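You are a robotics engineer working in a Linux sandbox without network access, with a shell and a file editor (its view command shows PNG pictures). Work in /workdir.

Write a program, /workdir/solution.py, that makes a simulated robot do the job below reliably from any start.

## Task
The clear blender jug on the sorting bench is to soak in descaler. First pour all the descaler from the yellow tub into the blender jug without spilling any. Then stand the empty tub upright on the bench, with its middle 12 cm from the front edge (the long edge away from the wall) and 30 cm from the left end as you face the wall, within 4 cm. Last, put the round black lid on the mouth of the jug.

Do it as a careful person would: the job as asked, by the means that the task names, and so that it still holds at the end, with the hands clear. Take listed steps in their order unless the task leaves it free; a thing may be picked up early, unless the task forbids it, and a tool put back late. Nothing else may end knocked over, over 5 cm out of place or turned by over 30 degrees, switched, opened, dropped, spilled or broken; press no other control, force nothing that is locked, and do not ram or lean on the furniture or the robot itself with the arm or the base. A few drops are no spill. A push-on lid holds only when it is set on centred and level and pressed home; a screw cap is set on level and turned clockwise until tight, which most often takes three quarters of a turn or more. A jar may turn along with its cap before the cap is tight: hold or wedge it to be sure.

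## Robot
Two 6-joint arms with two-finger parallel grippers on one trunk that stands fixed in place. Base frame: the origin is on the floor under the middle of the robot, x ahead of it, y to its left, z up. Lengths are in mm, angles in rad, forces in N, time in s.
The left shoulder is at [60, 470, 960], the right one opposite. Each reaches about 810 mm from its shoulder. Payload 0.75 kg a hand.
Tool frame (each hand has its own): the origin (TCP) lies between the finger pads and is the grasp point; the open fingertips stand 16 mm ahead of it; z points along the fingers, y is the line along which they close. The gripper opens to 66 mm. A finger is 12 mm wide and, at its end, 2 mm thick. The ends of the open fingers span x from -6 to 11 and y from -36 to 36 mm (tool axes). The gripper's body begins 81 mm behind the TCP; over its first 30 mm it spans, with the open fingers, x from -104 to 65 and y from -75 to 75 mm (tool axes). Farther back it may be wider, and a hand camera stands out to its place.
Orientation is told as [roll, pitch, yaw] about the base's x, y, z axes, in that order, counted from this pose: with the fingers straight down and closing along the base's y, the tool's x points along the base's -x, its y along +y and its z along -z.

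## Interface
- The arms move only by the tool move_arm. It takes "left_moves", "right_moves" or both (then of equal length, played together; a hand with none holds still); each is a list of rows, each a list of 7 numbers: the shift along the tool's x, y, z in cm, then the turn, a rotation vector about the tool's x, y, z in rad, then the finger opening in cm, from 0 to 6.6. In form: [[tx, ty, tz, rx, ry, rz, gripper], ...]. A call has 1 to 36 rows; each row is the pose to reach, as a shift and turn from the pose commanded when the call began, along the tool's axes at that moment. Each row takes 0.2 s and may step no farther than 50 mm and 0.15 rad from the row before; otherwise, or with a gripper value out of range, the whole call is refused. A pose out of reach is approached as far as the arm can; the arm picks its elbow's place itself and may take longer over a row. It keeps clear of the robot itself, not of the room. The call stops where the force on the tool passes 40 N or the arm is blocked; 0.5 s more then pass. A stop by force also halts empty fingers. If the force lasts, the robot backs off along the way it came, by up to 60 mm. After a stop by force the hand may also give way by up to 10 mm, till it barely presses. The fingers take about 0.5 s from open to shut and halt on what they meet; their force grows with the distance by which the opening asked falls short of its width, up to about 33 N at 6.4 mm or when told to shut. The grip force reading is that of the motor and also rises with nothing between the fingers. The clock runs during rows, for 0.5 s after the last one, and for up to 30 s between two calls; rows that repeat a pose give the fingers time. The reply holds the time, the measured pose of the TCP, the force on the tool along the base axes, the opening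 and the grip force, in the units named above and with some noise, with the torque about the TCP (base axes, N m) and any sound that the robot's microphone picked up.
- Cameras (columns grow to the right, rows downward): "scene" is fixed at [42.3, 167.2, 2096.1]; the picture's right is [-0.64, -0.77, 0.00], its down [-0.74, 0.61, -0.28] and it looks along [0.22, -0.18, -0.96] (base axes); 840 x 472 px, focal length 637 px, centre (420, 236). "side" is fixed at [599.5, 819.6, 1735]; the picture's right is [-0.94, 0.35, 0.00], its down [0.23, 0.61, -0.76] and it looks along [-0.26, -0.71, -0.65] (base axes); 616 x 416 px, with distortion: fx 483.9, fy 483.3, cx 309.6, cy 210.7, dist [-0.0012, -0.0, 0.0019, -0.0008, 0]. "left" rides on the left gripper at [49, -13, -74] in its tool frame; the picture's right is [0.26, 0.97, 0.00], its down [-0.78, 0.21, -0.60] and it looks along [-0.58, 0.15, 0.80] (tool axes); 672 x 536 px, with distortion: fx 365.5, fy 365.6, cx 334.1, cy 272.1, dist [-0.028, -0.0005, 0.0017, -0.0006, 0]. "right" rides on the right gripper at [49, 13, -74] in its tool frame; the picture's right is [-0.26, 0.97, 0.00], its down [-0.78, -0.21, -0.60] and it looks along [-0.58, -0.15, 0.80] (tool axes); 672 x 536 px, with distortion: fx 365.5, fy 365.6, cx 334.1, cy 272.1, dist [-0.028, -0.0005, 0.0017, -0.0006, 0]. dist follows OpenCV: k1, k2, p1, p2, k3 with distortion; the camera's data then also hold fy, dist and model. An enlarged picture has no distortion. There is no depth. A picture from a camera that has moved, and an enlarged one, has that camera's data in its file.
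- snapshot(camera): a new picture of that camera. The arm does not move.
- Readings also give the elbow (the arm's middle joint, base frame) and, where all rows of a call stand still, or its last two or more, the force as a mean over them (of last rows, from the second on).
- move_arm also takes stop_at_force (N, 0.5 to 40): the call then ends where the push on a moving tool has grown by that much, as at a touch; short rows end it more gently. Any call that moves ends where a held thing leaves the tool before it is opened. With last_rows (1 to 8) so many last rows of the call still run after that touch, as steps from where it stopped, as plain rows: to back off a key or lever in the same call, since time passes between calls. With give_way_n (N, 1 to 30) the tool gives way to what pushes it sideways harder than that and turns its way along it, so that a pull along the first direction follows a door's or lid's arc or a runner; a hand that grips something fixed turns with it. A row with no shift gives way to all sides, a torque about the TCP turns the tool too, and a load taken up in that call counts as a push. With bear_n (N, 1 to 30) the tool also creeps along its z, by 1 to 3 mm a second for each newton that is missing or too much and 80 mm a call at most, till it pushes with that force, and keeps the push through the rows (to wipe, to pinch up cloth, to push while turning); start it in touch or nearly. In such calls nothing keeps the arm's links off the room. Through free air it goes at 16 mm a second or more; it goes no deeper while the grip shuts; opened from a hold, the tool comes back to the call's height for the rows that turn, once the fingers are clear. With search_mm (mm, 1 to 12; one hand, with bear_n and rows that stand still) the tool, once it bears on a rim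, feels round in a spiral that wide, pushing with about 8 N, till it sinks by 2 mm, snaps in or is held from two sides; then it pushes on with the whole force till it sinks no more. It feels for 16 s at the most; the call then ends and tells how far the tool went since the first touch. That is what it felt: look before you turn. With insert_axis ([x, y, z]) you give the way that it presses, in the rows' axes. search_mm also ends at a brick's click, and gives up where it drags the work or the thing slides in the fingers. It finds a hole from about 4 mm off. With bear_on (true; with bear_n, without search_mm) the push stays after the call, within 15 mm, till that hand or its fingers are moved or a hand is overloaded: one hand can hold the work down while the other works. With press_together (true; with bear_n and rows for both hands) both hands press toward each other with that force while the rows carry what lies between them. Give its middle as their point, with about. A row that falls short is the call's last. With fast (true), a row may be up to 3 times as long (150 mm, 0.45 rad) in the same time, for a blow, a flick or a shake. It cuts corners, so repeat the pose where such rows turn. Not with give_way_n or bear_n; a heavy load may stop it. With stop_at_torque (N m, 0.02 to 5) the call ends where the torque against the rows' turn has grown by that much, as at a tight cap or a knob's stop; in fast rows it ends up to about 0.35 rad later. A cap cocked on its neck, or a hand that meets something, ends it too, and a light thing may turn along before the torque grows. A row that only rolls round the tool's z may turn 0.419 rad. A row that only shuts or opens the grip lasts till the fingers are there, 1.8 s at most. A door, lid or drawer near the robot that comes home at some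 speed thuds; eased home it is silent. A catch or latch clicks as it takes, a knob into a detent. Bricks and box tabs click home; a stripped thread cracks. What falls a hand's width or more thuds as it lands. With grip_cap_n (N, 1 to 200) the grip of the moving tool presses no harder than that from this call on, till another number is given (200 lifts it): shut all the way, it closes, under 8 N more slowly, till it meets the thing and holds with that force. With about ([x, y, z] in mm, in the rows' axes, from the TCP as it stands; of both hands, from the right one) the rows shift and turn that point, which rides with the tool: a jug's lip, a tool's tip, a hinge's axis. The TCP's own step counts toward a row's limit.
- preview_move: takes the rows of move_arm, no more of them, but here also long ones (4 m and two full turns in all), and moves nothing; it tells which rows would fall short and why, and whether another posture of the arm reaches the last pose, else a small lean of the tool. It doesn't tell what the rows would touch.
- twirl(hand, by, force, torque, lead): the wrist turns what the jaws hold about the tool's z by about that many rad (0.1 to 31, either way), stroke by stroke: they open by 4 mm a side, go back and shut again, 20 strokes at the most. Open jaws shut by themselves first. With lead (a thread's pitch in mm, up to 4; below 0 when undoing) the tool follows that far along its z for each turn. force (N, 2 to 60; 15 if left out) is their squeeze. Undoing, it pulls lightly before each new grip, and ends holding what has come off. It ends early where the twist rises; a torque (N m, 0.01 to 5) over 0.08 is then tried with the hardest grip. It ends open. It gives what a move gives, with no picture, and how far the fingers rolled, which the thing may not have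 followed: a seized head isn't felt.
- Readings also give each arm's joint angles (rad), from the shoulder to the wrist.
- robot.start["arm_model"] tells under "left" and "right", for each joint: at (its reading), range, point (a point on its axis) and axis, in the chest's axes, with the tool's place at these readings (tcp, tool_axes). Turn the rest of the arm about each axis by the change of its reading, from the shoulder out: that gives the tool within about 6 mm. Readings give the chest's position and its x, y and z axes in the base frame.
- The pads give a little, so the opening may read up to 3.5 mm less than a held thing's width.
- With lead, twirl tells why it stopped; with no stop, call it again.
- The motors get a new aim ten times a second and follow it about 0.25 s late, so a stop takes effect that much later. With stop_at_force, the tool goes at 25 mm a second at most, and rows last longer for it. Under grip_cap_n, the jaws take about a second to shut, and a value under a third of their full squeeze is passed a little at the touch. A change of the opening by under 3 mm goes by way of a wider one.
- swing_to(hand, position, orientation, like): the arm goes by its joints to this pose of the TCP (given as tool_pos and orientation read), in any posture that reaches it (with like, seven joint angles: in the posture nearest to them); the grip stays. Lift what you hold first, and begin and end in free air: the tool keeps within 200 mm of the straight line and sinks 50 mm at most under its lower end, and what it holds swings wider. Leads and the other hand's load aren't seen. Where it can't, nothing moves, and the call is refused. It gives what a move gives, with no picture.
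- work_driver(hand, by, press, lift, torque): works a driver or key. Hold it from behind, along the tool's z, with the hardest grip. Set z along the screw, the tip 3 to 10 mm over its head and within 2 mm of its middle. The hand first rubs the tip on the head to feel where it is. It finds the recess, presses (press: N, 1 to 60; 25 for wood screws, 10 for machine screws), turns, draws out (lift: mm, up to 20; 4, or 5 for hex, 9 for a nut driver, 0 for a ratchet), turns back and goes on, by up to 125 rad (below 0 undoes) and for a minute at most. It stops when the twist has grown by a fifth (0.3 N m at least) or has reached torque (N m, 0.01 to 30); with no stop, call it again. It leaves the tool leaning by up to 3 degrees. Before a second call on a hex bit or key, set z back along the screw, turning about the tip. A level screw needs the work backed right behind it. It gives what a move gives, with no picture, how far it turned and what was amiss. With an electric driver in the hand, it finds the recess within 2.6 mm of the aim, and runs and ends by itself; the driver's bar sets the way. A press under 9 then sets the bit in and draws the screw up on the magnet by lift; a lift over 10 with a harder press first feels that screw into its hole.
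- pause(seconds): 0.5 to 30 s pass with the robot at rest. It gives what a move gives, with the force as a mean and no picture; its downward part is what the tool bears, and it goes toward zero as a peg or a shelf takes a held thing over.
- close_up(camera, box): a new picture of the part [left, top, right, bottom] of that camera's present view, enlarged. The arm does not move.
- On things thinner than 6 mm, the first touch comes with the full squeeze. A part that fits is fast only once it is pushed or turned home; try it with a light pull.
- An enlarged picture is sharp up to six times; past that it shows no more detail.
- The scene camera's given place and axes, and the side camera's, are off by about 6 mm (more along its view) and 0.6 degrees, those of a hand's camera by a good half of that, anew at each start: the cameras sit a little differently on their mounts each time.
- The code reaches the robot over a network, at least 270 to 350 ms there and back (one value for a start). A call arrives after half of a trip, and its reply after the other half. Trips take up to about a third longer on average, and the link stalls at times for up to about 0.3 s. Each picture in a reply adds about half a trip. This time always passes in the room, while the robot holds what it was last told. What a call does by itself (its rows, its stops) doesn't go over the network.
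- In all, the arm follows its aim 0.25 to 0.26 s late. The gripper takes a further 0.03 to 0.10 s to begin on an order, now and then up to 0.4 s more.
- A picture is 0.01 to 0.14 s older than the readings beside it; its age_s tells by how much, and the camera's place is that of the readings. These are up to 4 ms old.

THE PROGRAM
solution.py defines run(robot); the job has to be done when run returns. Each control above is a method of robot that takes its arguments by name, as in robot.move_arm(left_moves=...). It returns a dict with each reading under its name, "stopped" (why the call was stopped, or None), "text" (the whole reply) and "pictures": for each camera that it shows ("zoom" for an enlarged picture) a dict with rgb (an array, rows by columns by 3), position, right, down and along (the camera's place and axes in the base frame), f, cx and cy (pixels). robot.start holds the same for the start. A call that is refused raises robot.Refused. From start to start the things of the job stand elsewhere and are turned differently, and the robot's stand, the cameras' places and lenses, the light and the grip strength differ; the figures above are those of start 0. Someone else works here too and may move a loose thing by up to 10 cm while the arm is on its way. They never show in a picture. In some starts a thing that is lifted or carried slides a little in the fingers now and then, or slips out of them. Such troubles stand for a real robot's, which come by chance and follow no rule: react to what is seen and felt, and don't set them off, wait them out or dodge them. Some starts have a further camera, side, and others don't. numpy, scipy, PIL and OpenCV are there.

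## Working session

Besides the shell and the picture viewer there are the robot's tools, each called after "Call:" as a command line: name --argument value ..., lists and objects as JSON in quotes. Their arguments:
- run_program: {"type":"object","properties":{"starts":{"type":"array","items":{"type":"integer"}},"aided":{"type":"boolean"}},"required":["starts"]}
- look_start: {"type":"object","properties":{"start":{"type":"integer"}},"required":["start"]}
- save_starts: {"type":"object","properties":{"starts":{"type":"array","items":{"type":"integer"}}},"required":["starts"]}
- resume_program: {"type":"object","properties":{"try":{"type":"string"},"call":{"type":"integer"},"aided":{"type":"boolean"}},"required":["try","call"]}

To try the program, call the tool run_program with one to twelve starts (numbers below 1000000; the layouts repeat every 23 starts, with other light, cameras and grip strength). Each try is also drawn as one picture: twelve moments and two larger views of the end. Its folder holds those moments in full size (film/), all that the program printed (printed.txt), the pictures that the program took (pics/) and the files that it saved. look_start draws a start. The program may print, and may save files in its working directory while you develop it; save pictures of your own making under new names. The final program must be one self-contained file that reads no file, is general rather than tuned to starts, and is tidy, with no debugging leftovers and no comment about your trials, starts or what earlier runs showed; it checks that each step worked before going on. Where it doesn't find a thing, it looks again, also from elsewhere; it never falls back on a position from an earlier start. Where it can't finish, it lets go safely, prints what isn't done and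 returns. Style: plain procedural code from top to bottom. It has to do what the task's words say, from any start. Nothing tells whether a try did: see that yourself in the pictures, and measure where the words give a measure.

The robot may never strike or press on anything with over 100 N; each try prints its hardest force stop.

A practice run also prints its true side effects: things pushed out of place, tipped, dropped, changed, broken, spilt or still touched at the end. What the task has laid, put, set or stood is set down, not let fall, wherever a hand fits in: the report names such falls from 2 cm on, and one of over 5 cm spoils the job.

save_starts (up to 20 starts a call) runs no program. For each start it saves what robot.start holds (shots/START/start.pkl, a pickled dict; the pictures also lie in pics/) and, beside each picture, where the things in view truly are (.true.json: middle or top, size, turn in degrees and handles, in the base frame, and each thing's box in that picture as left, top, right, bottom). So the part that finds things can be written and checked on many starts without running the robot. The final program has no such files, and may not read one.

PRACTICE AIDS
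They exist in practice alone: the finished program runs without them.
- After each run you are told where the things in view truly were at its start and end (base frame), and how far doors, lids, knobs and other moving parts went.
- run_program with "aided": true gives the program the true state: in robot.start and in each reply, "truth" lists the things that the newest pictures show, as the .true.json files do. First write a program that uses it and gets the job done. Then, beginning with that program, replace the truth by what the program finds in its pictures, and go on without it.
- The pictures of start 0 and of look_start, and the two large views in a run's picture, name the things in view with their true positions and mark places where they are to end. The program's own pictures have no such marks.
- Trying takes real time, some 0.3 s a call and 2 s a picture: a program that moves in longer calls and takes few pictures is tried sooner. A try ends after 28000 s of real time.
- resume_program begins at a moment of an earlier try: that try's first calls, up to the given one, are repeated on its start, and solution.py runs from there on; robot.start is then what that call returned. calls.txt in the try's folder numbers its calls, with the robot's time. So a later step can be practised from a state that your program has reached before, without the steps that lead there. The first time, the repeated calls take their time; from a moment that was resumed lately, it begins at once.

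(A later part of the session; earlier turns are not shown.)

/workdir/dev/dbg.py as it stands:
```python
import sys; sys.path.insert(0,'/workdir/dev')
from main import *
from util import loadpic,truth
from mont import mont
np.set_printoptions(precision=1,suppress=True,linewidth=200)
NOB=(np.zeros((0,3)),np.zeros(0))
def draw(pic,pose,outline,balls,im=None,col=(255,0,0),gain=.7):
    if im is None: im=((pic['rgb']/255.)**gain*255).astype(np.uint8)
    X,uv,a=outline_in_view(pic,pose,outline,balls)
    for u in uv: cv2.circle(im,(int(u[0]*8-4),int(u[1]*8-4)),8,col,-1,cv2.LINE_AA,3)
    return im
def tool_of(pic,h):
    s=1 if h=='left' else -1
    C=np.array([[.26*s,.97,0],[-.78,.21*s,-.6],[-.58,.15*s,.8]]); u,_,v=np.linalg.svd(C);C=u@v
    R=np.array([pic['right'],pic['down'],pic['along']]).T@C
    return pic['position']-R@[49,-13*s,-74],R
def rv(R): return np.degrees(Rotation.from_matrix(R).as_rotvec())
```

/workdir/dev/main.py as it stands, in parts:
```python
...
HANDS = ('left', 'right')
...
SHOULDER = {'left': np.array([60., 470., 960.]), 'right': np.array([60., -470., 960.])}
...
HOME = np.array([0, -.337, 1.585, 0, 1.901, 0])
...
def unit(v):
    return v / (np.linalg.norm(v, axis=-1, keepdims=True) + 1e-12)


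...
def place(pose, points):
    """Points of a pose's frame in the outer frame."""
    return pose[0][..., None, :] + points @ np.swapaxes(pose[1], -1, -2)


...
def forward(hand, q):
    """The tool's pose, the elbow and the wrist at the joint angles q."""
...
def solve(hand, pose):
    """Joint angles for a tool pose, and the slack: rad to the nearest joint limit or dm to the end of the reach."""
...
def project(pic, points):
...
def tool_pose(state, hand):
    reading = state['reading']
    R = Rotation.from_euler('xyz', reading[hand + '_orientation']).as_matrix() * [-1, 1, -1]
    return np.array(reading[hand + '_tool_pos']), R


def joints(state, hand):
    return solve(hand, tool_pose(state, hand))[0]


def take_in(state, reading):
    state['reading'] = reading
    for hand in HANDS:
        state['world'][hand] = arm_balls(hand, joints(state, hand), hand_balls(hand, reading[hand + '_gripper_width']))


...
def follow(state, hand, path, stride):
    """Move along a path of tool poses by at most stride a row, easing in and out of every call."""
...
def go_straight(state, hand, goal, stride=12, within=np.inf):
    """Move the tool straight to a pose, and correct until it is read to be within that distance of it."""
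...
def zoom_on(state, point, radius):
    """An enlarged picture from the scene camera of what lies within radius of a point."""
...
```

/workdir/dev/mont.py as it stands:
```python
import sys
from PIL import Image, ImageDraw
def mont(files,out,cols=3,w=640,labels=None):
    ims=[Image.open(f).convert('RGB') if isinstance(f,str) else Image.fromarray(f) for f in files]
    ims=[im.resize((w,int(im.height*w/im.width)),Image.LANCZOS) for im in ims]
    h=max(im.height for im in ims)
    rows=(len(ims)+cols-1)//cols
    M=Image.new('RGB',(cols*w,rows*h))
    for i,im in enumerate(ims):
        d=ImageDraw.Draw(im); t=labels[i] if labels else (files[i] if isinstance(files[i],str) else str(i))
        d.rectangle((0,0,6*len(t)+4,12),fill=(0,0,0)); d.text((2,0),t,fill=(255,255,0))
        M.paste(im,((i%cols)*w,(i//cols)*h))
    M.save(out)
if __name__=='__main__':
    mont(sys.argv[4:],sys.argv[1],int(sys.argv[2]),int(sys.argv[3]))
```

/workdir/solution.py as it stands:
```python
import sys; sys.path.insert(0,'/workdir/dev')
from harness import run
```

View /workdir/out/m1.png

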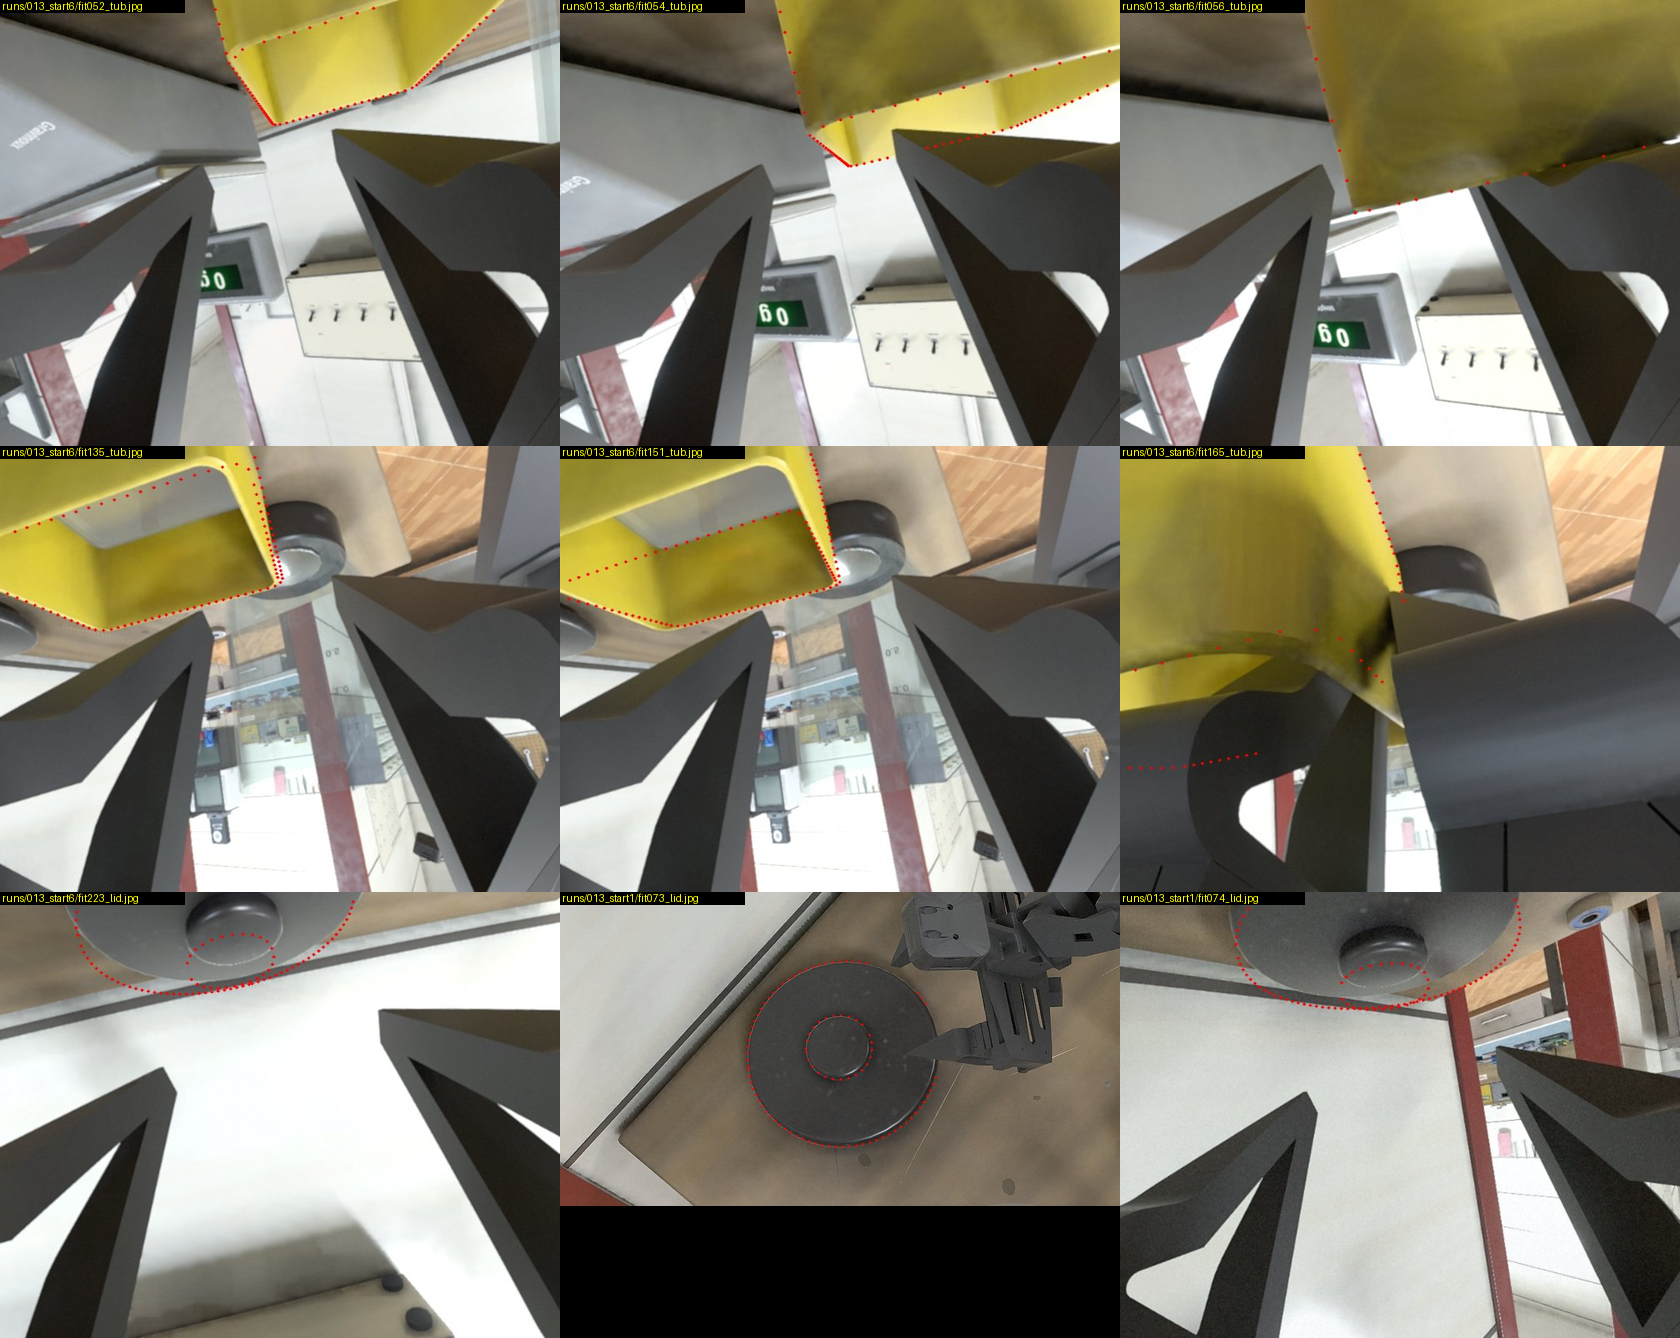

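```bash
cd /workdir; cat > dev/exp20.py <<'EOF'
import sys,pickle; sys.path.insert(0,'/workdir/dev')
from main import *
def run(robot):
    state = {'robot': robot, 'world': {}, 'held': None, 'opening': dict.fromkeys(HANDS, 40.),
             'scene': robot.start['pictures']['scene'], 'scene_shift': np.zeros(3)}
    take_in(state, robot.start); data=[]; pics=[]
    def goq(hand,q):
        t=np.linspace(0,1,20)[:,None]; q0=joints(state,hand)
        try: follow(state,hand,forward(hand,q0+t*(q-q0))[0],30)
        except Trouble as e: print(e)
        r=state['reading']; data.append((hand,q-q0,joints(state,hand),r[hand+'_wrist_force'],r[hand+'_moment'],q))
    rng=np.random.default_rng(1)
    for hand,s in (('right',1),('left',-1)):
        base=np.array([.6*s,-.2,1.3,0,1.0,0]); goq(hand,base)
        for k in range(14):
            goq(hand,base+rng.uniform(-1,1,6)*[.3,.25,.3,.5,.4,.6])
        if hand=='right' and 'truth' in robot.start:
            eye=np.array(state['scene']['position']); p=np.array([420.,-130,1330]); v=unit(eye-p)
            z=unit(np.cross(np.cross(v,[.7,.7,0]),v))
            for R in (np.c_[np.cross(v,z),v,z],np.c_[-v,np.cross(z,-v),z],np.c_[np.cross(-v,z),-v,z]):
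                q,sl=solve(hand,(p,R)); print(q,sl)
                if sl>0:
                    goq(hand,q); go_straight(state,hand,(p,R),within=3)
                    pics.append((zoom_on(state,p-60*z,125),tool_pose(state,hand)))
        goq(hand,HOME)
    pickle.dump((data,pics),open('data.pkl','wb'))
EOF
echo "import sys; sys.path.insert(0,'/workdir/dev')
from exp20 import run" > solution.py; python3 - <<'EOF'
import sys; sys.path.insert(0,'/workdir/dev')
from main import *
rng=np.random.default_rng(1)
base=np.array([.6,-.2,1.3,0,1.0,0])
print(np.array([forward('right',base+rng.uniform(-1,1,6)*[.3,.25,.3,.5,.4,.6])[0][0] for k in range(28)]).round().T)
EOF
```

```text
[[ 446.  395.  508.  443.  403.  329.  485.  378.  518.  337.  332.  477.
   392.  411.  360.  383.  460.  386.  338.  333.  460.  416.  316.  381.
   428.  294.  409.  452.]
 [-123. -249. -233. -338. -104. -223. -407. -223. -240. -274. -287. -214.
  -226. -178. -236. -280. -275. -160. -217. -250. -192. -363.  -88. -194.
  -161. -119. -259. -195.]
 [1329. 1293. 1340. 1291. 1289. 1336. 1302. 1260. 1223. 1257. 1318. 1247.
  1290. 1149. 1329. 1444. 1286. 1187. 1464. 1383. 1170. 1448. 1157. 1456.
  1291. 1440. 1417. 1268.]]
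```

Call:
run_program --starts '[3,6,1,2,5,8]' --aided true

```text
start 3: the program ran to its end; ended at 141 s after 48 calls; force stops 0; side effects: none; picture: runs/014_start3/film.png
truly, at the start (base frame, mm): flat cell tub middle [543.0, -93.0, 900.0], turned 0.0 degrees; blender jug middle [415.0, 78.0, 963.0], turned -1.0 degrees; sorting bench top [707.0, -28.0, 860.0], turned -45.0 degrees; blender lid middle [715.0, 197.0, 879.0], turned -158.0 degrees; ball bearing middle [482.0, 219.0, 864.0], turned 39.0 degrees
truly, at the end (base frame, mm): flat cell tub middle [543.0, -93.0, 900.0], turned 0.0 degrees; blender jug middle [415.0, 78.0, 963.0], turned -1.0 degrees; sorting bench top [707.0, -28.0, 860.0], turned -45.0 degrees; blender lid middle [715.0, 197.0, 879.0], turned -158.0 degrees; ball bearing middle [482.0, 219.0, 864.0], turned 39.0 degrees
truly, parts that move: breaker board main switch turns from 0 (shut) to 44 (open) degrees: 44 at the start, 44 to 44 on the way, 44 at the end; breaker board desk switch turns from 0 (shut) to 44 (open) degrees: 44 at the start, 44 to 44 on the way, 44 at the end; breaker board video switch turns from 0 (shut) to 44 (open) degrees: 44 at the start, 44 to 44 on the way, 44 at the end; scrap scale tare button slides from 0 (shut) to 2 (open) mm: -0 at the start, -0 to -0 on the way, -0 at the end; breaker board motors switch turns from 0 (shut) to 44 (open) degrees: 44 at the start, 44 to 44 on the way, 44 at the end
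[ 0.76204525 -0.055727    1.14269251 -0.01710558  0.85449988  1.48464749] 0.634251538416712
[ 0.76204525 -0.055727    1.14269251 -0.01710558  0.85449988 -0.08614884] 0.634251538416712
[ 0.76204525 -0.055727    1.14269251 -0.01710558  0.85449988 -1.65694516] 0.634251538416712

start 6: the program ran to its end; ended at 146 s after 44 calls; force stops 0; side effects: none; picture: runs/014_start6/film.png
truly, at the start (base frame, mm): flat cell tub middle [389.0, -109.0, 900.0], turned 105.0 degrees; blender jug middle [351.0, 59.0, 963.0], turned 178.0 degrees; sorting bench top [530.0, -170.0, 860.0], turned -90.0 degrees; blender lid middle [681.0, -94.0, 879.0], turned -27.0 degrees; scrap scale tare button middle [292.0, -400.0, 924.0], slid to -0.0 (shut 0.0, open 2.0); scrap scale middle [396.0, -340.0, 990.0], turned -90.0 degrees; breaker board till switch middle [696.0, -305.0, 1235.0], turned to 44.0 degrees (shut 0.0, open 44.0)
truly, at the end (base frame, mm): flat cell tub middle [389.0, -109.0, 900.0], turned 105.0 degrees; blender jug middle [351.0, 59.0, 963.0], turned 178.0 degrees; sorting bench top [530.0, -170.0, 860.0], turned -90.0 degrees; blender lid middle [681.0, -94.0, 879.0], turned -27.0 degrees; scrap scale tare button middle [292.0, -400.0, 924.0], slid to -0.0 (shut 0.0, open 2.0); scrap scale middle [396.0, -340.0, 990.0], turned -90.0 degrees; breaker board till switch middle [696.0, -305.0, 1235.0], turned to 44.0 degrees (shut 0.0, open 44.0)
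truly, parts that move: scrap scale tare button slides from 0 (shut) to 2 (open) mm: -0 at the start, -0 to -0 on the way, -0 at the end; breaker board till switch turns from 0 (shut) to 44 (open) degrees: 44 at the start, 44 to 44 on the way, 44 at the end; breaker board motors switch turns from 0 (shut) to 44 (open) degrees: 44 at the start, 44 to 44 on the way, 44 at the end; breaker board test switch turns from 0 (shut) to 44 (open) degrees: 44 at the start, 44 to 44 on the way, 44 at the end; breaker board video switch turns from 0 (shut) to 44 (open) degrees: 44 at the start, 44 to 44 on the way, 44 at the end; breaker board desk switch turns from 0 (shut) to 44 (open) degrees: 44 at the start, 44 to 44 on the way, 44 at the end; breaker board main switch turns from 0 (shut) to 44 (open) degrees: 44 at the start, 44 to 44 on the way, 44 at the end; workshop light wall switch turns from 0 (shut) to 44 (open) degrees: 44 at the start, 44 to 44 on the way, 44 at the end
[ 0.70442987 -0.19544747  1.66417709  2.04773463  0.14650248 -0.75477094] 0.04650247760693024
[ 0.70442987 -0.19544747  1.66417709  2.04773463  0.14650248 -2.32556727] 0.04650247760693024
[ 0.70442987 -0.19544747  1.66417709  2.04773463  0.14650248  2.38682171] 0.04650247760693024

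start 1: the program ran to its end; ended at 137 s after 45 calls; force stops 0; side effects: none; picture: runs/014_start1/film.png
truly, at the start (base frame, mm): flat cell tub middle [336.0, -175.0, 900.0], turned 11.0 degrees; blender jug middle [340.0, 50.0, 963.0], turned -158.0 degrees; sorting bench top [480.0, -220.0, 860.0], turned -90.0 degrees; blender lid middle [631.0, -14.0, 879.0], turned -91.0 degrees; scrap scale tare button middle [294.0, -450.0, 924.0], slid to -0.0 (shut 0.0, open 2.0); scrap scale middle [398.0, -390.0, 990.0], turned -90.0 degrees; breaker board till switch middle [646.0, -355.0, 1235.0], turned to 44.0 degrees (shut 0.0, open 44.0); breaker board test switch middle [646.0, -305.0, 1235.0], turned to 44.0 degrees (shut 0.0, open 44.0); breaker board motors switch middle [646.0, -255.0, 1235.0], turned to 44.0 degrees (shut 0.0, open 44.0); workshop light wall switch middle [714.0, -550.0, 1245.0], turned to 44.0 degrees (shut 0.0, open 44.0); breaker board video switch middle [646.0, -205.0, 1235.0], turned to 44.0 degrees (shut 0.0, open 44.0)
truly, at the end (base frame, mm): flat cell tub middle [336.0, -175.0, 900.0], turned 11.0 degrees; blender jug middle [340.0, 50.0, 963.0], turned -158.0 degrees; sorting bench top [480.0, -220.0, 860.0], turned -90.0 degrees; blender lid middle [631.0, -14.0, 879.0], turned -91.0 degrees; scrap scale tare button middle [294.0, -450.0, 924.0], slid to -0.0 (shut 0.0, open 2.0); scrap scale middle [398.0, -390.0, 990.0], turned -90.0 degrees; breaker board till switch middle [646.0, -355.0, 1235.0], turned to 44.0 degrees (shut 0.0, open 44.0); breaker board test switch middle [646.0, -305.0, 1235.0], turned to 44.0 degrees (shut 0.0, open 44.0); breaker board motors switch middle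 [646.0, -255.0, 1235.0], turned to 44.0 degrees (shut 0.0, open 44.0); workshop light wall switch middle [714.0, -550.0, 1245.0], turned to 44.0 degrees (shut 0.0, open 44.0); breaker board video switch middle [646.0, -205.0, 1235.0], turned to 44.0 degrees (shut 0.0, open 44.0)
truly, parts that move: scrap scale tare button slides from 0 (shut) to 2 (open) mm: -0 at the start, -0 to -0 on the way, -0 at the end; breaker board till switch turns from 0 (shut) to 44 (open) degrees: 44 at the start, 44 to 44 on the way, 44 at the end; breaker board test switch turns from 0 (shut) to 44 (open) degrees: 44 at the start, 44 to 44 on the way, 44 at the end; breaker board motors switch turns from 0 (shut) to 44 (open) degrees: 44 at the start, 44 to 44 on the way, 44 at the end; workshop light wall switch turns from 0 (shut) to 44 (open) degrees: 44 at the start, 44 to 44 on the way, 44 at the end; breaker board video switch turns from 0 (shut) to 44 (open) degrees: 44 at the start, 44 to 44 on the way, 44 at the end; breaker board desk switch turns from 0 (shut) to 44 (open) degrees: 44 at the start, 44 to 44 on the way, 44 at the end; breaker board main switch turns from 0 (shut) to 44 (open) degrees: 44 at the start, 44 to 44 on the way, 44 at the end
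[ 0.72448927 -0.19476024  1.58225697  0.53407888  0.15794757  0.65479892] 0.057947567620743656
[ 0.72448927 -0.19476024  1.58225697  0.53407888  0.15794757 -0.9159974 ] 0.057947567620743656
[ 0.72448927 -0.19476024  1.58225697  0.53407888  0.15794757 -2.48679373] 0.057947567620743656

start 2: the program ran to its end; ended at 102 s after 32 calls; force stops 0; side effects: none; picture: runs/014_start2/film.png
truly, at the start (base frame, mm): flat cell tub middle [476.0, -200.0, 900.0], turned 0.0 degrees; blender jug middle [449.0, -4.0, 963.0], turned -56.0 degrees; sorting bench top [530.0, -270.0, 860.0], turned -90.0 degrees; blender lid middle [653.0, -109.0, 879.0], turned 173.0 degrees; scrap scale tare button middle [327.0, -500.0, 924.0], slid to -0.0 (shut 0.0, open 2.0); scrap scale middle [431.0, -440.0, 990.0], turned -90.0 degrees
truly, at the end (base frame, mm): flat cell tub middle [476.0, -200.0, 900.0], turned 0.0 degrees; blender jug middle [449.0, -4.0, 963.0], turned -56.0 degrees; sorting bench top [530.0, -270.0, 860.0], turned -90.0 degrees; blender lid middle [653.0, -109.0, 879.0], turned 173.0 degrees; scrap scale tare button middle [327.0, -500.0, 924.0], slid to -0.0 (shut 0.0, open 2.0); scrap scale middle [431.0, -440.0, 990.0], turned -90.0 degrees
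truly, parts that move: scrap scale tare button slides from 0 (shut) to 2 (open) mm: -0 at the start, -0 to -0 on the way, -0 at the end
[ 0.74777717 -0.19953385  1.63492748  0.9142596   0.02831372  0.78635024] -0.0716862819166246
[ 0.74777717 -0.19953385  1.63492748  0.9142596   0.02831372 -0.78444609] -0.0716862819166246
[ 0.74777717 -0.19953385  1.63492748  0.9142596   0.02831372 -2.35524242] -0.0716862819166246

start 5: the program ran to its end; ended at 152 s after 46 calls; force stops 0; side effects: none; picture: runs/014_start5/film.png
truly, at the start (base frame, mm): flat cell tub middle [315.0, -145.0, 900.0], turned -86.0 degrees; blender jug middle [353.0, 59.0, 963.0], turned -64.0 degrees; sorting bench top [480.0, -220.0, 860.0], turned -90.0 degrees; blender lid middle [589.0, -127.0, 879.0], turned 148.0 degrees; scrap scale tare button middle [293.0, -450.0, 924.0], slid to -0.0 (shut 0.0, open 2.0); scrap scale middle [397.0, -390.0, 990.0], turned -90.0 degrees; breaker board till switch middle [646.0, -355.0, 1235.0], turned to 44.0 degrees (shut 0.0, open 44.0); breaker board test switch middle [646.0, -305.0, 1235.0], turned to 44.0 degrees (shut 0.0, open 44.0); breaker board motors switch middle [646.0, -255.0, 1235.0], turned to 44.0 degrees (shut 0.0, open 44.0); workshop light wall switch middle [714.0, -550.0, 1245.0], turned to 44.0 degrees (shut 0.0, open 44.0); breaker board video switch middle [646.0, -205.0, 1235.0], turned to 44.0 degrees (shut 0.0, open 44.0)
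truly, at the end (base frame, mm): flat cell tub middle [315.0, -145.0, 900.0], turned -86.0 degrees; blender jug middle [353.0, 59.0, 963.0], turned -64.0 degrees; sorting bench top [480.0, -220.0, 860.0], turned -90.0 degrees; blender lid middle [589.0, -127.0, 879.0], turned 148.0 degrees; scrap scale tare button middle [293.0, -450.0, 924.0], slid to -0.0 (shut 0.0, open 2.0); scrap scale middle [397.0, -390.0, 990.0], turned -90.0 degrees; breaker board till switch middle [646.0, -355.0, 1235.0], turned to 44.0 degrees (shut 0.0, open 44.0); breaker board test switch middle [646.0, -305.0, 1235.0], turned to 44.0 degrees (shut 0.0, open 44.0); breaker board motors switch middle [646.0, -255.0, 1235.0], turned to 44.0 degrees (shut 0.0, open 44.0); workshop light wall switch middle [714.0, -550.0, 1245.0], turned to 44.0 degrees (shut 0.0, open 44.0); breaker board video switch middle [646.0, -205.0, 1235.0], turned to 44.0 degrees (shut 0.0, open 44.0)
truly, parts that move: scrap scale tare button slides from 0 (shut) to 2 (open) mm: -0 at the start, -0 to -0 on the way, -0 at the end; breaker board till switch turns from 0 (shut) to 44 (open) degrees: 44 at the start, 44 to 44 on the way, 44 at the end; breaker board test switch turns from 0 (shut) to 44 (open) degrees: 44 at the start, 44 to 44 on the way, 44 at the end; breaker board motors switch turns from 0 (shut) to 44 (open) degrees: 44 at the start, 44 to 44 on the way, 44 at the end; workshop light wall switch turns from 0 (shut) to 44 (open) degrees: 44 at the start, 44 to 44 on the way, 44 at the end; breaker board video switch turns from 0 (shut) to 44 (open) degrees: 44 at the start, 44 to 44 on the way, 44 at the end; breaker board main switch turns from 0 (shut) to 44 (open) degrees: 44 at the start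, 44 to 44 on the way, 44 at the end
[ 0.69775924 -0.19502557  1.65489895  1.87030704  0.15359255 -0.65598201] 0.05359254660536275
[ 0.69775924 -0.19502557  1.65489895  1.87030704  0.15359255 -2.22677834] 0.05359254660536275
[ 0.69775924 -0.19502557  1.65489895  1.87030704  0.15359255  2.48561064] 0.05359254660536275

start 8: the program ran to its end; ended at 140 s after 49 calls; force stops 0; side effects: none; picture: runs/014_start8/film.png
truly, at the start (base frame, mm): flat cell tub middle [324.0, -166.0, 900.0], turned 118.0 degrees; blender jug middle [371.0, 39.0, 963.0], turned -20.0 degrees; sorting bench top [480.0, -220.0, 860.0], turned -90.0 degrees; blender lid middle [618.0, -50.0, 879.0], turned -94.0 degrees; scrap scale tare button middle [287.0, -450.0, 924.0], slid to -0.0 (shut 0.0, open 2.0); scrap scale middle [391.0, -390.0, 990.0], turned -90.0 degrees; breaker board till switch middle [646.0, -355.0, 1235.0], turned to 44.0 degrees (shut 0.0, open 44.0); breaker board test switch middle [646.0, -305.0, 1235.0], turned to 44.0 degrees (shut 0.0, open 44.0); breaker board motors switch middle [646.0, -255.0, 1235.0], turned to 44.0 degrees (shut 0.0, open 44.0); workshop light wall switch middle [714.0, -550.0, 1245.0], turned to 44.0 degrees (shut 0.0, open 44.0); breaker board video switch middle [646.0, -205.0, 1235.0], turned to 44.0 degrees (shut 0.0, open 44.0)
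truly, at the end (base frame, mm): flat cell tub middle [324.0, -166.0, 900.0], turned 118.0 degrees; blender jug middle [371.0, 39.0, 963.0], turned -20.0 degrees; sorting bench top [480.0, -220.0, 860.0], turned -90.0 degrees; blender lid middle [618.0, -50.0, 879.0], turned -94.0 degrees; scrap scale tare button middle [287.0, -450.0, 924.0], slid to -0.0 (shut 0.0, open 2.0); scrap scale middle [391.0, -390.0, 990.0], turned -90.0 degrees; breaker board till switch middle [646.0, -355.0, 1235.0], turned to 44.0 degrees (shut 0.0, open 44.0); breaker board test switch middle [646.0, -305.0, 1235.0], turned to 44.0 degrees (shut 0.0, open 44.0); breaker board motors switch middle [646.0, -255.0, 1235.0], turned to 44.0 degrees (shut 0.0, open 44.0); workshop light wall switch middle [714.0, -550.0, 1245.0], turned to 44.0 degrees (shut 0.0, open 44.0); breaker board video switch middle [646.0, -205.0, 1235.0], turned to 44.0 degrees (shut 0.0, open 44.0)
truly, parts that move: scrap scale tare button slides from 0 (shut) to 2 (open) mm: -0 at the start, -0 to -0 on the way, -0 at the end; breaker board till switch turns from 0 (shut) to 44 (open) degrees: 44 at the start, 44 to 44 on the way, 44 at the end; breaker board test switch turns from 0 (shut) to 44 (open) degrees: 44 at the start, 44 to 44 on the way, 44 at the end; breaker board motors switch turns from 0 (shut) to 44 (open) degrees: 44 at the start, 44 to 44 on the way, 44 at the end; workshop light wall switch turns from 0 (shut) to 44 (open) degrees: 44 at the start, 44 to 44 on the way, 44 at the end; breaker board video switch turns from 0 (shut) to 44 (open) degrees: 44 at the start, 44 to 44 on the way, 44 at the end; breaker board desk switch turns from 0 (shut) to 44 (open) degrees: 44 at the start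, 44 to 44 on the way, 44 at the end; breaker board main switch turns from 0 (shut) to 44 (open) degrees: 44 at the start, 44 to 44 on the way, 44 at the end
[ 0.78624911 -0.08533134  1.21460923 -0.10572534  0.76151485  1.43177493] 0.6615148511921994
[ 0.78624911 -0.08533134  1.21460923 -0.10572534  0.76151485 -0.13902139] 0.6615148511921994
[ 0.78624911 -0.08533134  1.21460923 -0.10572534  0.76151485 -1.70981772] 0.6615148511921994
```

```bash
cd /workdir; cat > dev/t7.py <<'EOF'
from dbg import *
import pickle
from PIL import Image
np.set_printoptions(precision=2)
def jac(hand,q):
    p,R=forward(hand,q)[0]; J=[]
    for i in range(6):
        d=np.zeros(6); d[i]=1e-5; p2,R2=forward(hand,q+d)[0]
        J.append(np.r_[(p2-p)/1e-2,Rotation.from_matrix(R2@R.T).as_rotvec()/1e-5])
    return np.array(J)
for s in (3,6,1,2,5,8):
    data,pics=pickle.load(open(f'../runs/014_start{s}/data.pkl','rb'))
    for h in HANDS:
        D=[d for d in data if d[0]==h]
        tau=np.array([jac(h,d[2])@np.r_[d[3],d[4]] for d in D]); dq=np.array([d[1] for d in D]); err=np.array([d[2]-d[5] for d in D])
        pos=[np.median(tau[dq[:,i]>.1,i]) for i in range(6)]; neg=[np.median(tau[dq[:,i]<-.1,i]) for i in range(6)]
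        print(s,h,'fric',(np.array(neg)-pos)/2,'mean',(np.array(neg)+pos)/2,'max',np.abs(tau).max(0))
data,pics=pickle.load(open('../runs/014_start8/data.pkl','rb'))
for k,(pic,tool) in enumerate(pics):
    im=((pic['rgb']/255.)**.6*255).astype(np.uint8); im=cv2.resize(im,None,fx=1.5,fy=1.5)
    for a in range(-100,81,20):
        for z in range(-140,21,20):
            P=[a,(20 if k==0 else -20),z] if k!=1 else [0,a,z]
            u=project(pic,place(tool,np.array([P],float)))[0]*1.5
            cv2.circle(im,(int(u[0]),int(u[1])),2 if (a or z) else 4,(255,0,0) if a else (0,255,0),-1)
    Image.fromarray(im).save(f'../out/h{k}.png'); print(im.shape)
EOF
cd dev; python3 t7.py; cd ..; python3 dev/mont.py out/m1.png 2 1000 out/h0.png out/h1.png out/h2.png
```

```text
3 left fric [ 0.46  1.59  3.59 -0.14  1.15  0.07] mean [0.01 0.32 0.57 0.03 0.19 0.03] max [1.49 4.29 5.84 0.67 3.93 0.1 ]
3 right fric [ 0.29 -0.82  4.95 -0.    3.36  0.02] mean [-0.17 -0.01 -0.02  0.01 -0.19 -0.03] max [1.48 4.13 6.04 0.57 4.15 0.09]
6 left fric [ 0.5   0.82  3.68 -0.06  0.85  0.01] mean [ 0.12  0.22  0.12 -0.05 -0.1  -0.02] max [1.78 3.89 5.55 0.65 3.9  0.13]
6 right fric [ 0.43 -0.69  3.79  0.07  2.65 -0.01] mean [-0.09  0.19  0.15  0.05 -0.25  0.  ] max [1.05 3.92 5.86 0.53 3.82 0.17]
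1 left fric [ 0.59  1.36  3.09 -0.09  0.49  0.02] mean [ 0.19 -0.21  0.72  0.07 -0.02  0.04] max [1.4  4.34 6.05 0.55 3.8  0.1 ]
1 right fric [ 0.2  -0.72  4.62  0.13  3.33  0.  ] mean [ 0.05  0.2  -0.22  0.09 -0.19 -0.01] max [1.3  3.61 5.31 0.73 4.19 0.13]
2 left fric [ 0.29  1.82  3.54 -0.14  0.35  0.02] mean [ 0.12 -0.81  0.4   0.07 -0.67  0.03] max [0.93 4.25 5.41 0.59 3.59 0.12]
2 right fric [ 0.17 -1.01  5.29 -0.01  3.46  0.  ] mean [-0.04  0.5   0.14 -0.16  0.03  0.03] max [1.32 4.06 6.02 0.83 4.04 0.15]
5 left fric [ 0.46  0.23  3.88  0.05 -0.17  0.04] mean [ 0.08  0.09  0.44 -0.11 -0.83  0.03] max [1.25 4.67 6.17 0.55 3.9  0.14]
5 right fric [ 0.47 -0.22  3.78  0.07  2.46 -0.01] mean [-0.08  0.39 -0.1   0.12 -0.11 -0.02] max [1.42 3.29 4.55 0.51 3.46 0.1 ]
8 left fric [0.31 2.46 3.48 0.01 1.31 0.01] mean [0.13 0.82 0.24 0.03 0.24 0.05] max [0.71 4.7  4.79 0.66 3.09 0.11]
8 right fric [ 0.19 -0.8   3.92 -0.03  2.87 -0.03] mean [ 0.04  0.42 -0.17  0.02  0.41 -0.02] max [0.98 2.87 5.24 0.62 3.68 0.17]
(708, 1260, 3)
(708, 1260, 3)
(708, 1260, 3)
```

View /workdir/out/m1.png

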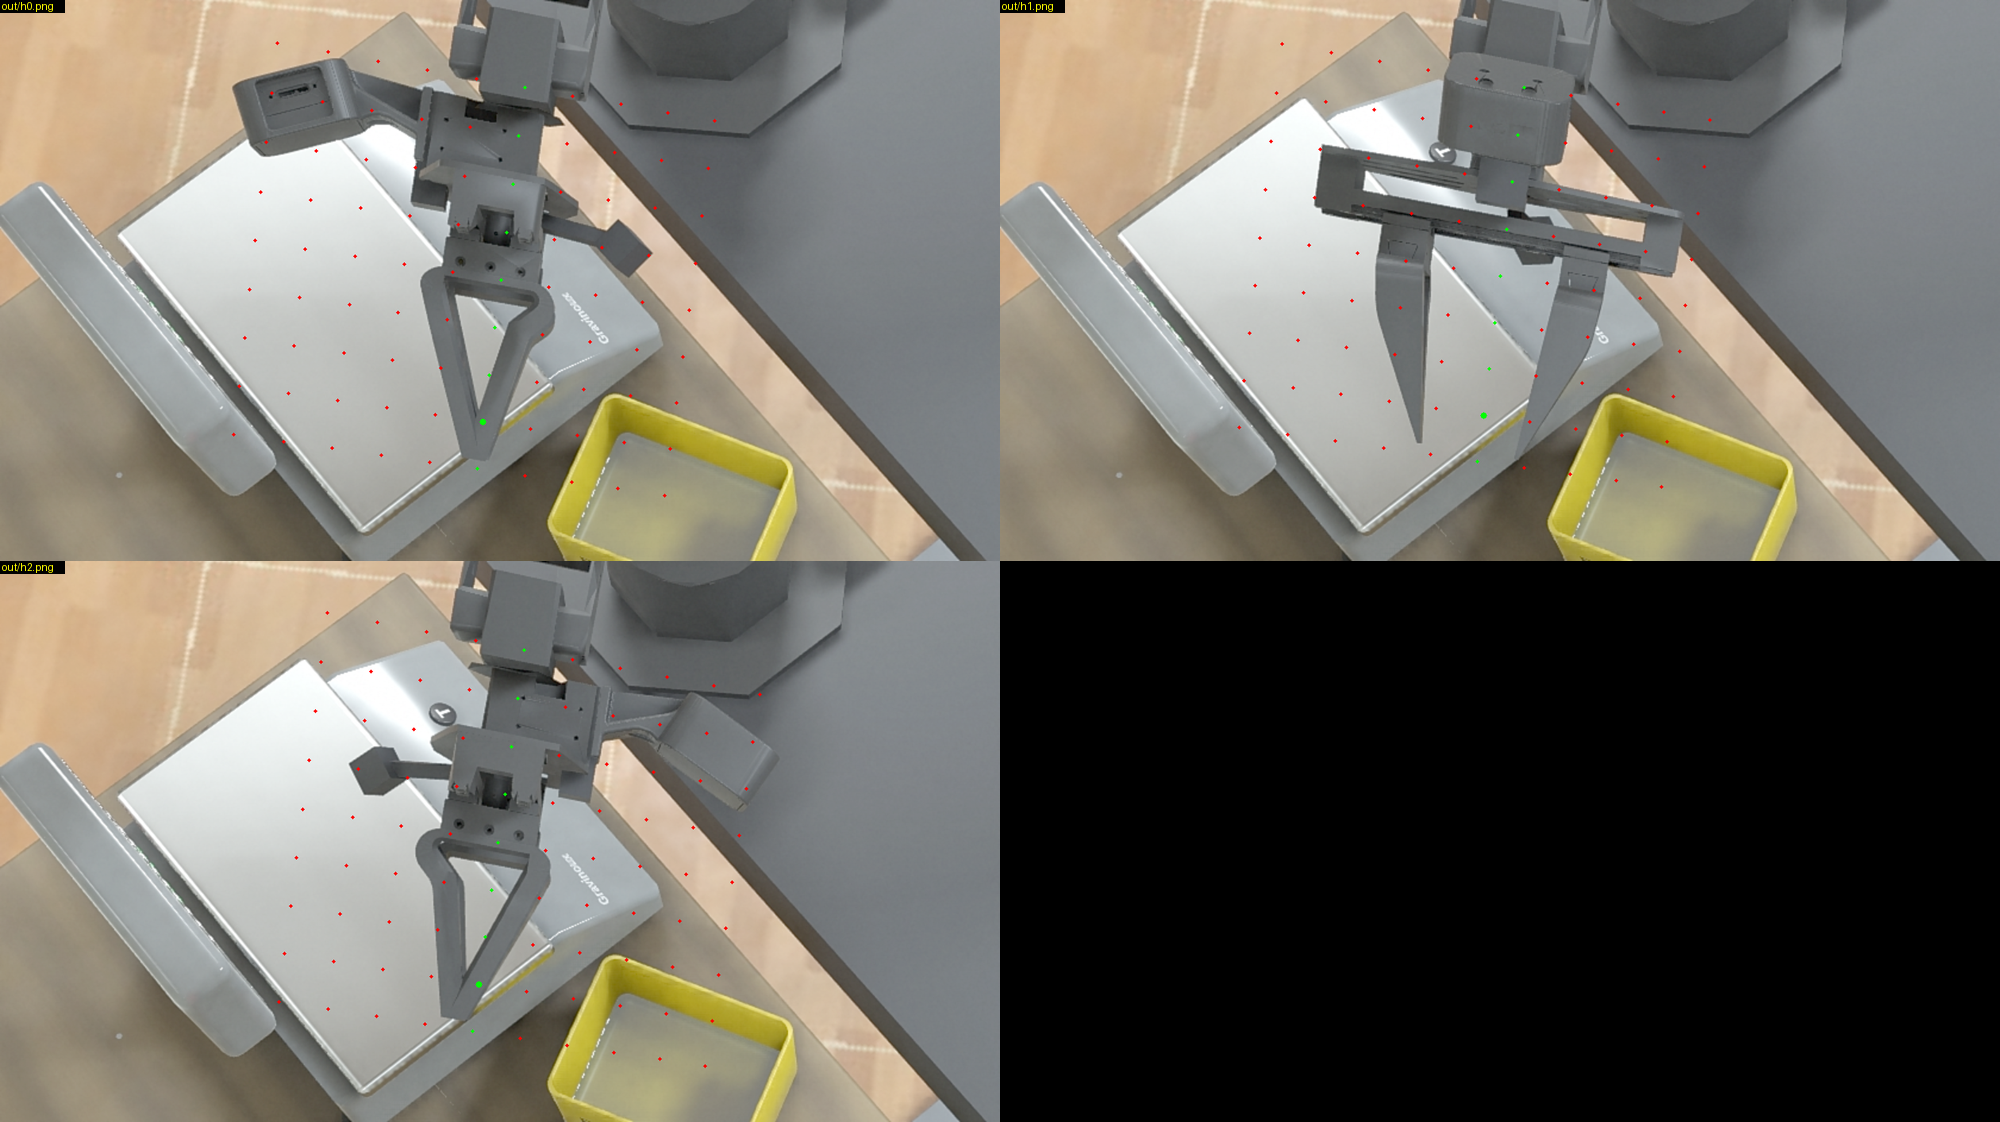

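```bash
cd /workdir/dev; cat > t8.py <<'EOF'
from dbg import *
import pickle
np.set_printoptions(precision=2)
def jac(hand,q):
    p,R=forward(hand,q)[0]; J=[]
    for i in range(6):
        d=np.zeros(6); d[i]=1e-5; p2,R2=forward(hand,q+d)[0]
        J.append(np.r_[(p2-p)/1e-2,Rotation.from_matrix(R2@R.T).as_rotvec()/1e-5])
    return np.array(J)
for s in (3,6,1,2,5,8):
    data,pics=pickle.load(open(f'../runs/014_start{s}/data.pkl','rb'))
    for h in HANDS:
        D=[d for d in data if d[0]==h and np.abs(d[1][:3]).min()>.04]
        A=np.concatenate([(np.linalg.inv(jac(h,d[2]))*-np.sign(d[1]))[:3] for d in D]); b=np.concatenate([d[3] for d in D])
        f=np.linalg.lstsq(A,b,rcond=None)[0]
        A2=np.concatenate([(np.linalg.pinv(jac(h,d[2])[:,:3])*-np.sign(d[1]))[:3] for d in D])
        f2=np.linalg.lstsq(A2,b,rcond=None)[0]
        print(s,h,len(D),f,'rms %.1f of %.1f'%((A@f-b).std(),b.std()),'| pinv %.1f'%(A2@f2-b).std())
data,_=pickle.load(open(f'../runs/014_start3/data.pkl','rb'))
for d in data[:16]: print(d[2],np.sign(d[1]),d[3],d[4],'r %.0f'%np.linalg.norm(forward(d[0],d[2])[2]-SHOULDER[d[0]]))
EOF
python3 t8.py
```

```text
3 left 11 [ 0.19  1.89  1.56  0.09 -0.16 -0.07] rms 1.9 of 6.4 | pinv 2.7
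3 right 11 [ 0.33  1.89  1.85  0.06 -0.1  -0.1 ] rms 2.0 of 9.3 | pinv 2.3
6 left 11 [ 0.3   2.18  1.5   0.02 -0.2  -0.02] rms 2.4 of 6.6 | pinv 3.6
6 right 12 [ 0.27  1.58  1.77 -0.15  0.54 -0.05] rms 2.0 of 7.8 | pinv 3.4
1 left 11 [ 0.35  1.97  1.43 -0.05  0.18 -0.06] rms 1.9 of 5.8 | pinv 2.9
1 right 12 [ 0.39  1.9   1.67 -0.02  0.05  0.13] rms 1.7 of 8.4 | pinv 2.8
2 left 11 [0.2  1.84 1.66 0.11 0.58 0.03] rms 2.5 of 5.8 | pinv 2.8
2 right 12 [ 0.2   2.18  1.98  0.05  0.4  -0.08] rms 0.9 of 9.9 | pinv 2.5
5 left 11 [0.25 2.25 1.67 0.12 0.83 0.16] rms 3.5 of 6.8 | pinv 4.7
5 right 12 [ 0.35  1.56  1.36  0.02 -0.02 -0.07] rms 2.2 of 7.1 | pinv 2.2
8 left 12 [ 0.18  1.5   1.29  0.07 -0.34 -0.11] rms 1.6 of 5.7 | pinv 2.2
8 right 11 [ 0.21  2.33  1.12  0.13 -0.32  0.05] rms 2.3 of 8.2 | pinv 3.2
[ 0.61 -0.2   1.31 -0.02  1.01  0.01] [ 1.  1. -1.  1. -1.  1.] [-9.9, -8.8, -13.7] [-0.19, 0.4, 0.02] r 515
[ 0.6   0.03  1.07  0.45  0.86 -0.09] [ 1.  1. -1.  1. -1. -1.] [-10.8, -7.2, -10.1] [-0.35, 0.26, 0.09] r 549
[ 0.8  -0.22  1.32 -0.47  1.19  0.05] [ 1. -1.  1. -1.  1.  1.] [10.2, 7.7, 10.8] [0.21, -0.25, 0.23] r 513
[ 0.5  -0.09  1.2  -0.05  0.71 -0.11] [-1.  1. -1.  1. -1. -1.] [-13.4, -6.7, -14.3] [-0.24, 0.39, -0.05] r 531
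[ 0.42 -0.29  1.44 -0.21  0.96  0.57] [-1. -1.  1. -1.  1.  1.] [12.0, 7.1, 12.3] [0.02, -0.27, 0.02] r 492
[ 0.89 -0.11  1.34 -0.25  0.74  0.58] [ 1.  1. -1. -1. -1. -1.] [-7.7, -12.5, -12.7] [-0.25, 0.37, -0.05] r 510
[ 0.61 -0.37  1.37  0.28  1.08  0.5 ] [-1. -1.  1.  1.  1. -1.] [7.9, 8.1, 13.3] [0.2, -0.29, -0.14] r 505
[ 0.31 -0.21  1.3  -0.42  1.11  0.42] [-1.  1. -1. -1.  1. -1.] [-7.4, -0.5, -5.3] [0.07, 0.44, -0.11] r 516
[ 0.65 -0.29  1.49  0.    1.02  0.3 ] [ 1. -1.  1.  1. -1. -1.] [11.1, 8.5, 13.4] [-0.34, 0.3, -0.05] r 485
[ 0.39 -0.07  1.43  0.3   0.75  0.35] [-1.  1. -1.  1. -1.  1.] [-12.6, -3.7, -7.9] [-0.24, 0.27, 0.12] r 495
[ 0.4  -0.39  1.51  0.37  1.29 -0.04] [ 1. -1.  1.  1.  1. -1.] [10.2, 4.8, 11.3] [0.1, -0.32, -0.15] r 480
[ 0.46 -0.45  1.4   0.23  1.28 -0.26] [ 1. -1. -1. -1. -1. -1.] [1.5, -1.4, -8.0] [-0.15, 0.38, 0.14] r 499
[ 0.43 -0.15  1.45  0.46  0.73 -0.03] [-1.  1.  1.  1. -1.  1.] [0.6, 1.8, 8.7] [-0.28, 0.3, 0.13] r 490
[ 0.83 -0.21  1.36 -0.47  1.14  0.51] [ 1. -1. -1. -1.  1.  1.] [2.1, -0.3, -9.7] [0.2, -0.15, 0.16] r 506
[ 0.8  -0.03  1.38 -0.26  1.22 -0.34] [-1.  1.  1.  1.  1. -1.] [-0.8, 1.1, 4.4] [0.09, -0.2, 0.01] r 503
[ 0.76 -0.03  1.16 -0.01  0.86  1.48] [-1. -1. -1.  1. -1.  1.] [1.4, 3.3, -1.5] [-0.39, 0.26, -0.02] r 538
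```

```bash
cd /workdir/dev; cat > t9.py <<'EOF'
from dbg import *
import pickle
from PIL import Image
tiles=[]
for s in range(12):
    st=pickle.load(open(f'../shots/{s}/start.pkl','rb')); h='right'
    pic=st['pictures'][h]; tool=tool_pose({'reading':st},h); w=st[h+'_gripper_width']/2
    im=((pic['rgb']/255.)**.6*255).astype(np.uint8)
    cam=(np.array(pic['position'])-tool[0])@tool[1]; print(s,cam,im.shape,pic['f'],np.array(pic['along'])@tool[1]*100)
    for sd in (-1,1):
        P=np.array([[-1,sd*w,16],[11,sd*w,16],[23,sd*w,-36],[23,sd*(w+21),-36],[11,sd*(w+2),16],[11,sd*w,16],[-1,sd*w,16],[-21,sd*w,-36]],float)
        uv=project(pic,place(tool,P))
        cv2.polylines(im,[np.round(uv*8-4).astype(np.int32)],False,(255,0,0),1,cv2.LINE_AA,3)
    Image.fromarray(im).save(f'../out/f{s}.png')
EOF
python3 t9.py; cd ..; python3 dev/mont.py out/m1.png 4 480 out/f{0,1,2,3,4,5,6,7,8,9,10,11}.png
```

```text
0 [ 47.9  12.8 -73.6] (536, 672, 3) 365.5 [-57.7 -15.3  80.3]
1 [ 48.9  12.5 -73.7] (536, 672, 3) 365.5 [-57.6 -15.2  80.3]
2 [ 48.9  13.4 -73.7] (536, 672, 3) 365.5 [-57.7 -15.5  80.2]
3 [ 49.   13.1 -73.6] (536, 672, 3) 365.5 [-57.7 -15.3  80.2]
4 [ 48.4  13.5 -73.4] (536, 672, 3) 365.5 [-57.5 -15.4  80.3]
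5 [ 48.9  12.9 -73.7] (536, 672, 3) 365.5 [-57.8 -15.4  80.1]
6 [ 49.3  12.7 -73.9] (536, 672, 3) 365.5 [-57.6 -15.4  80.3]
7 [ 49.2  13.  -73.9] (536, 672, 3) 365.5 [-57.7 -15.2  80.2]
8 [ 48.1  12.8 -73.7] (536, 672, 3) 365.5 [-57.7 -15.1  80.2]
9 [ 48.1  12.6 -73.7] (536, 672, 3) 365.5 [-57.7 -15.3  80.2]
10 [ 49.1  13.3 -73.3] (536, 672, 3) 365.5 [-57.8 -15.4  80.1]
11 [ 48.2  12.2 -73.7] (536, 672, 3) 365.5 [-57.7 -15.3  80.2]
```

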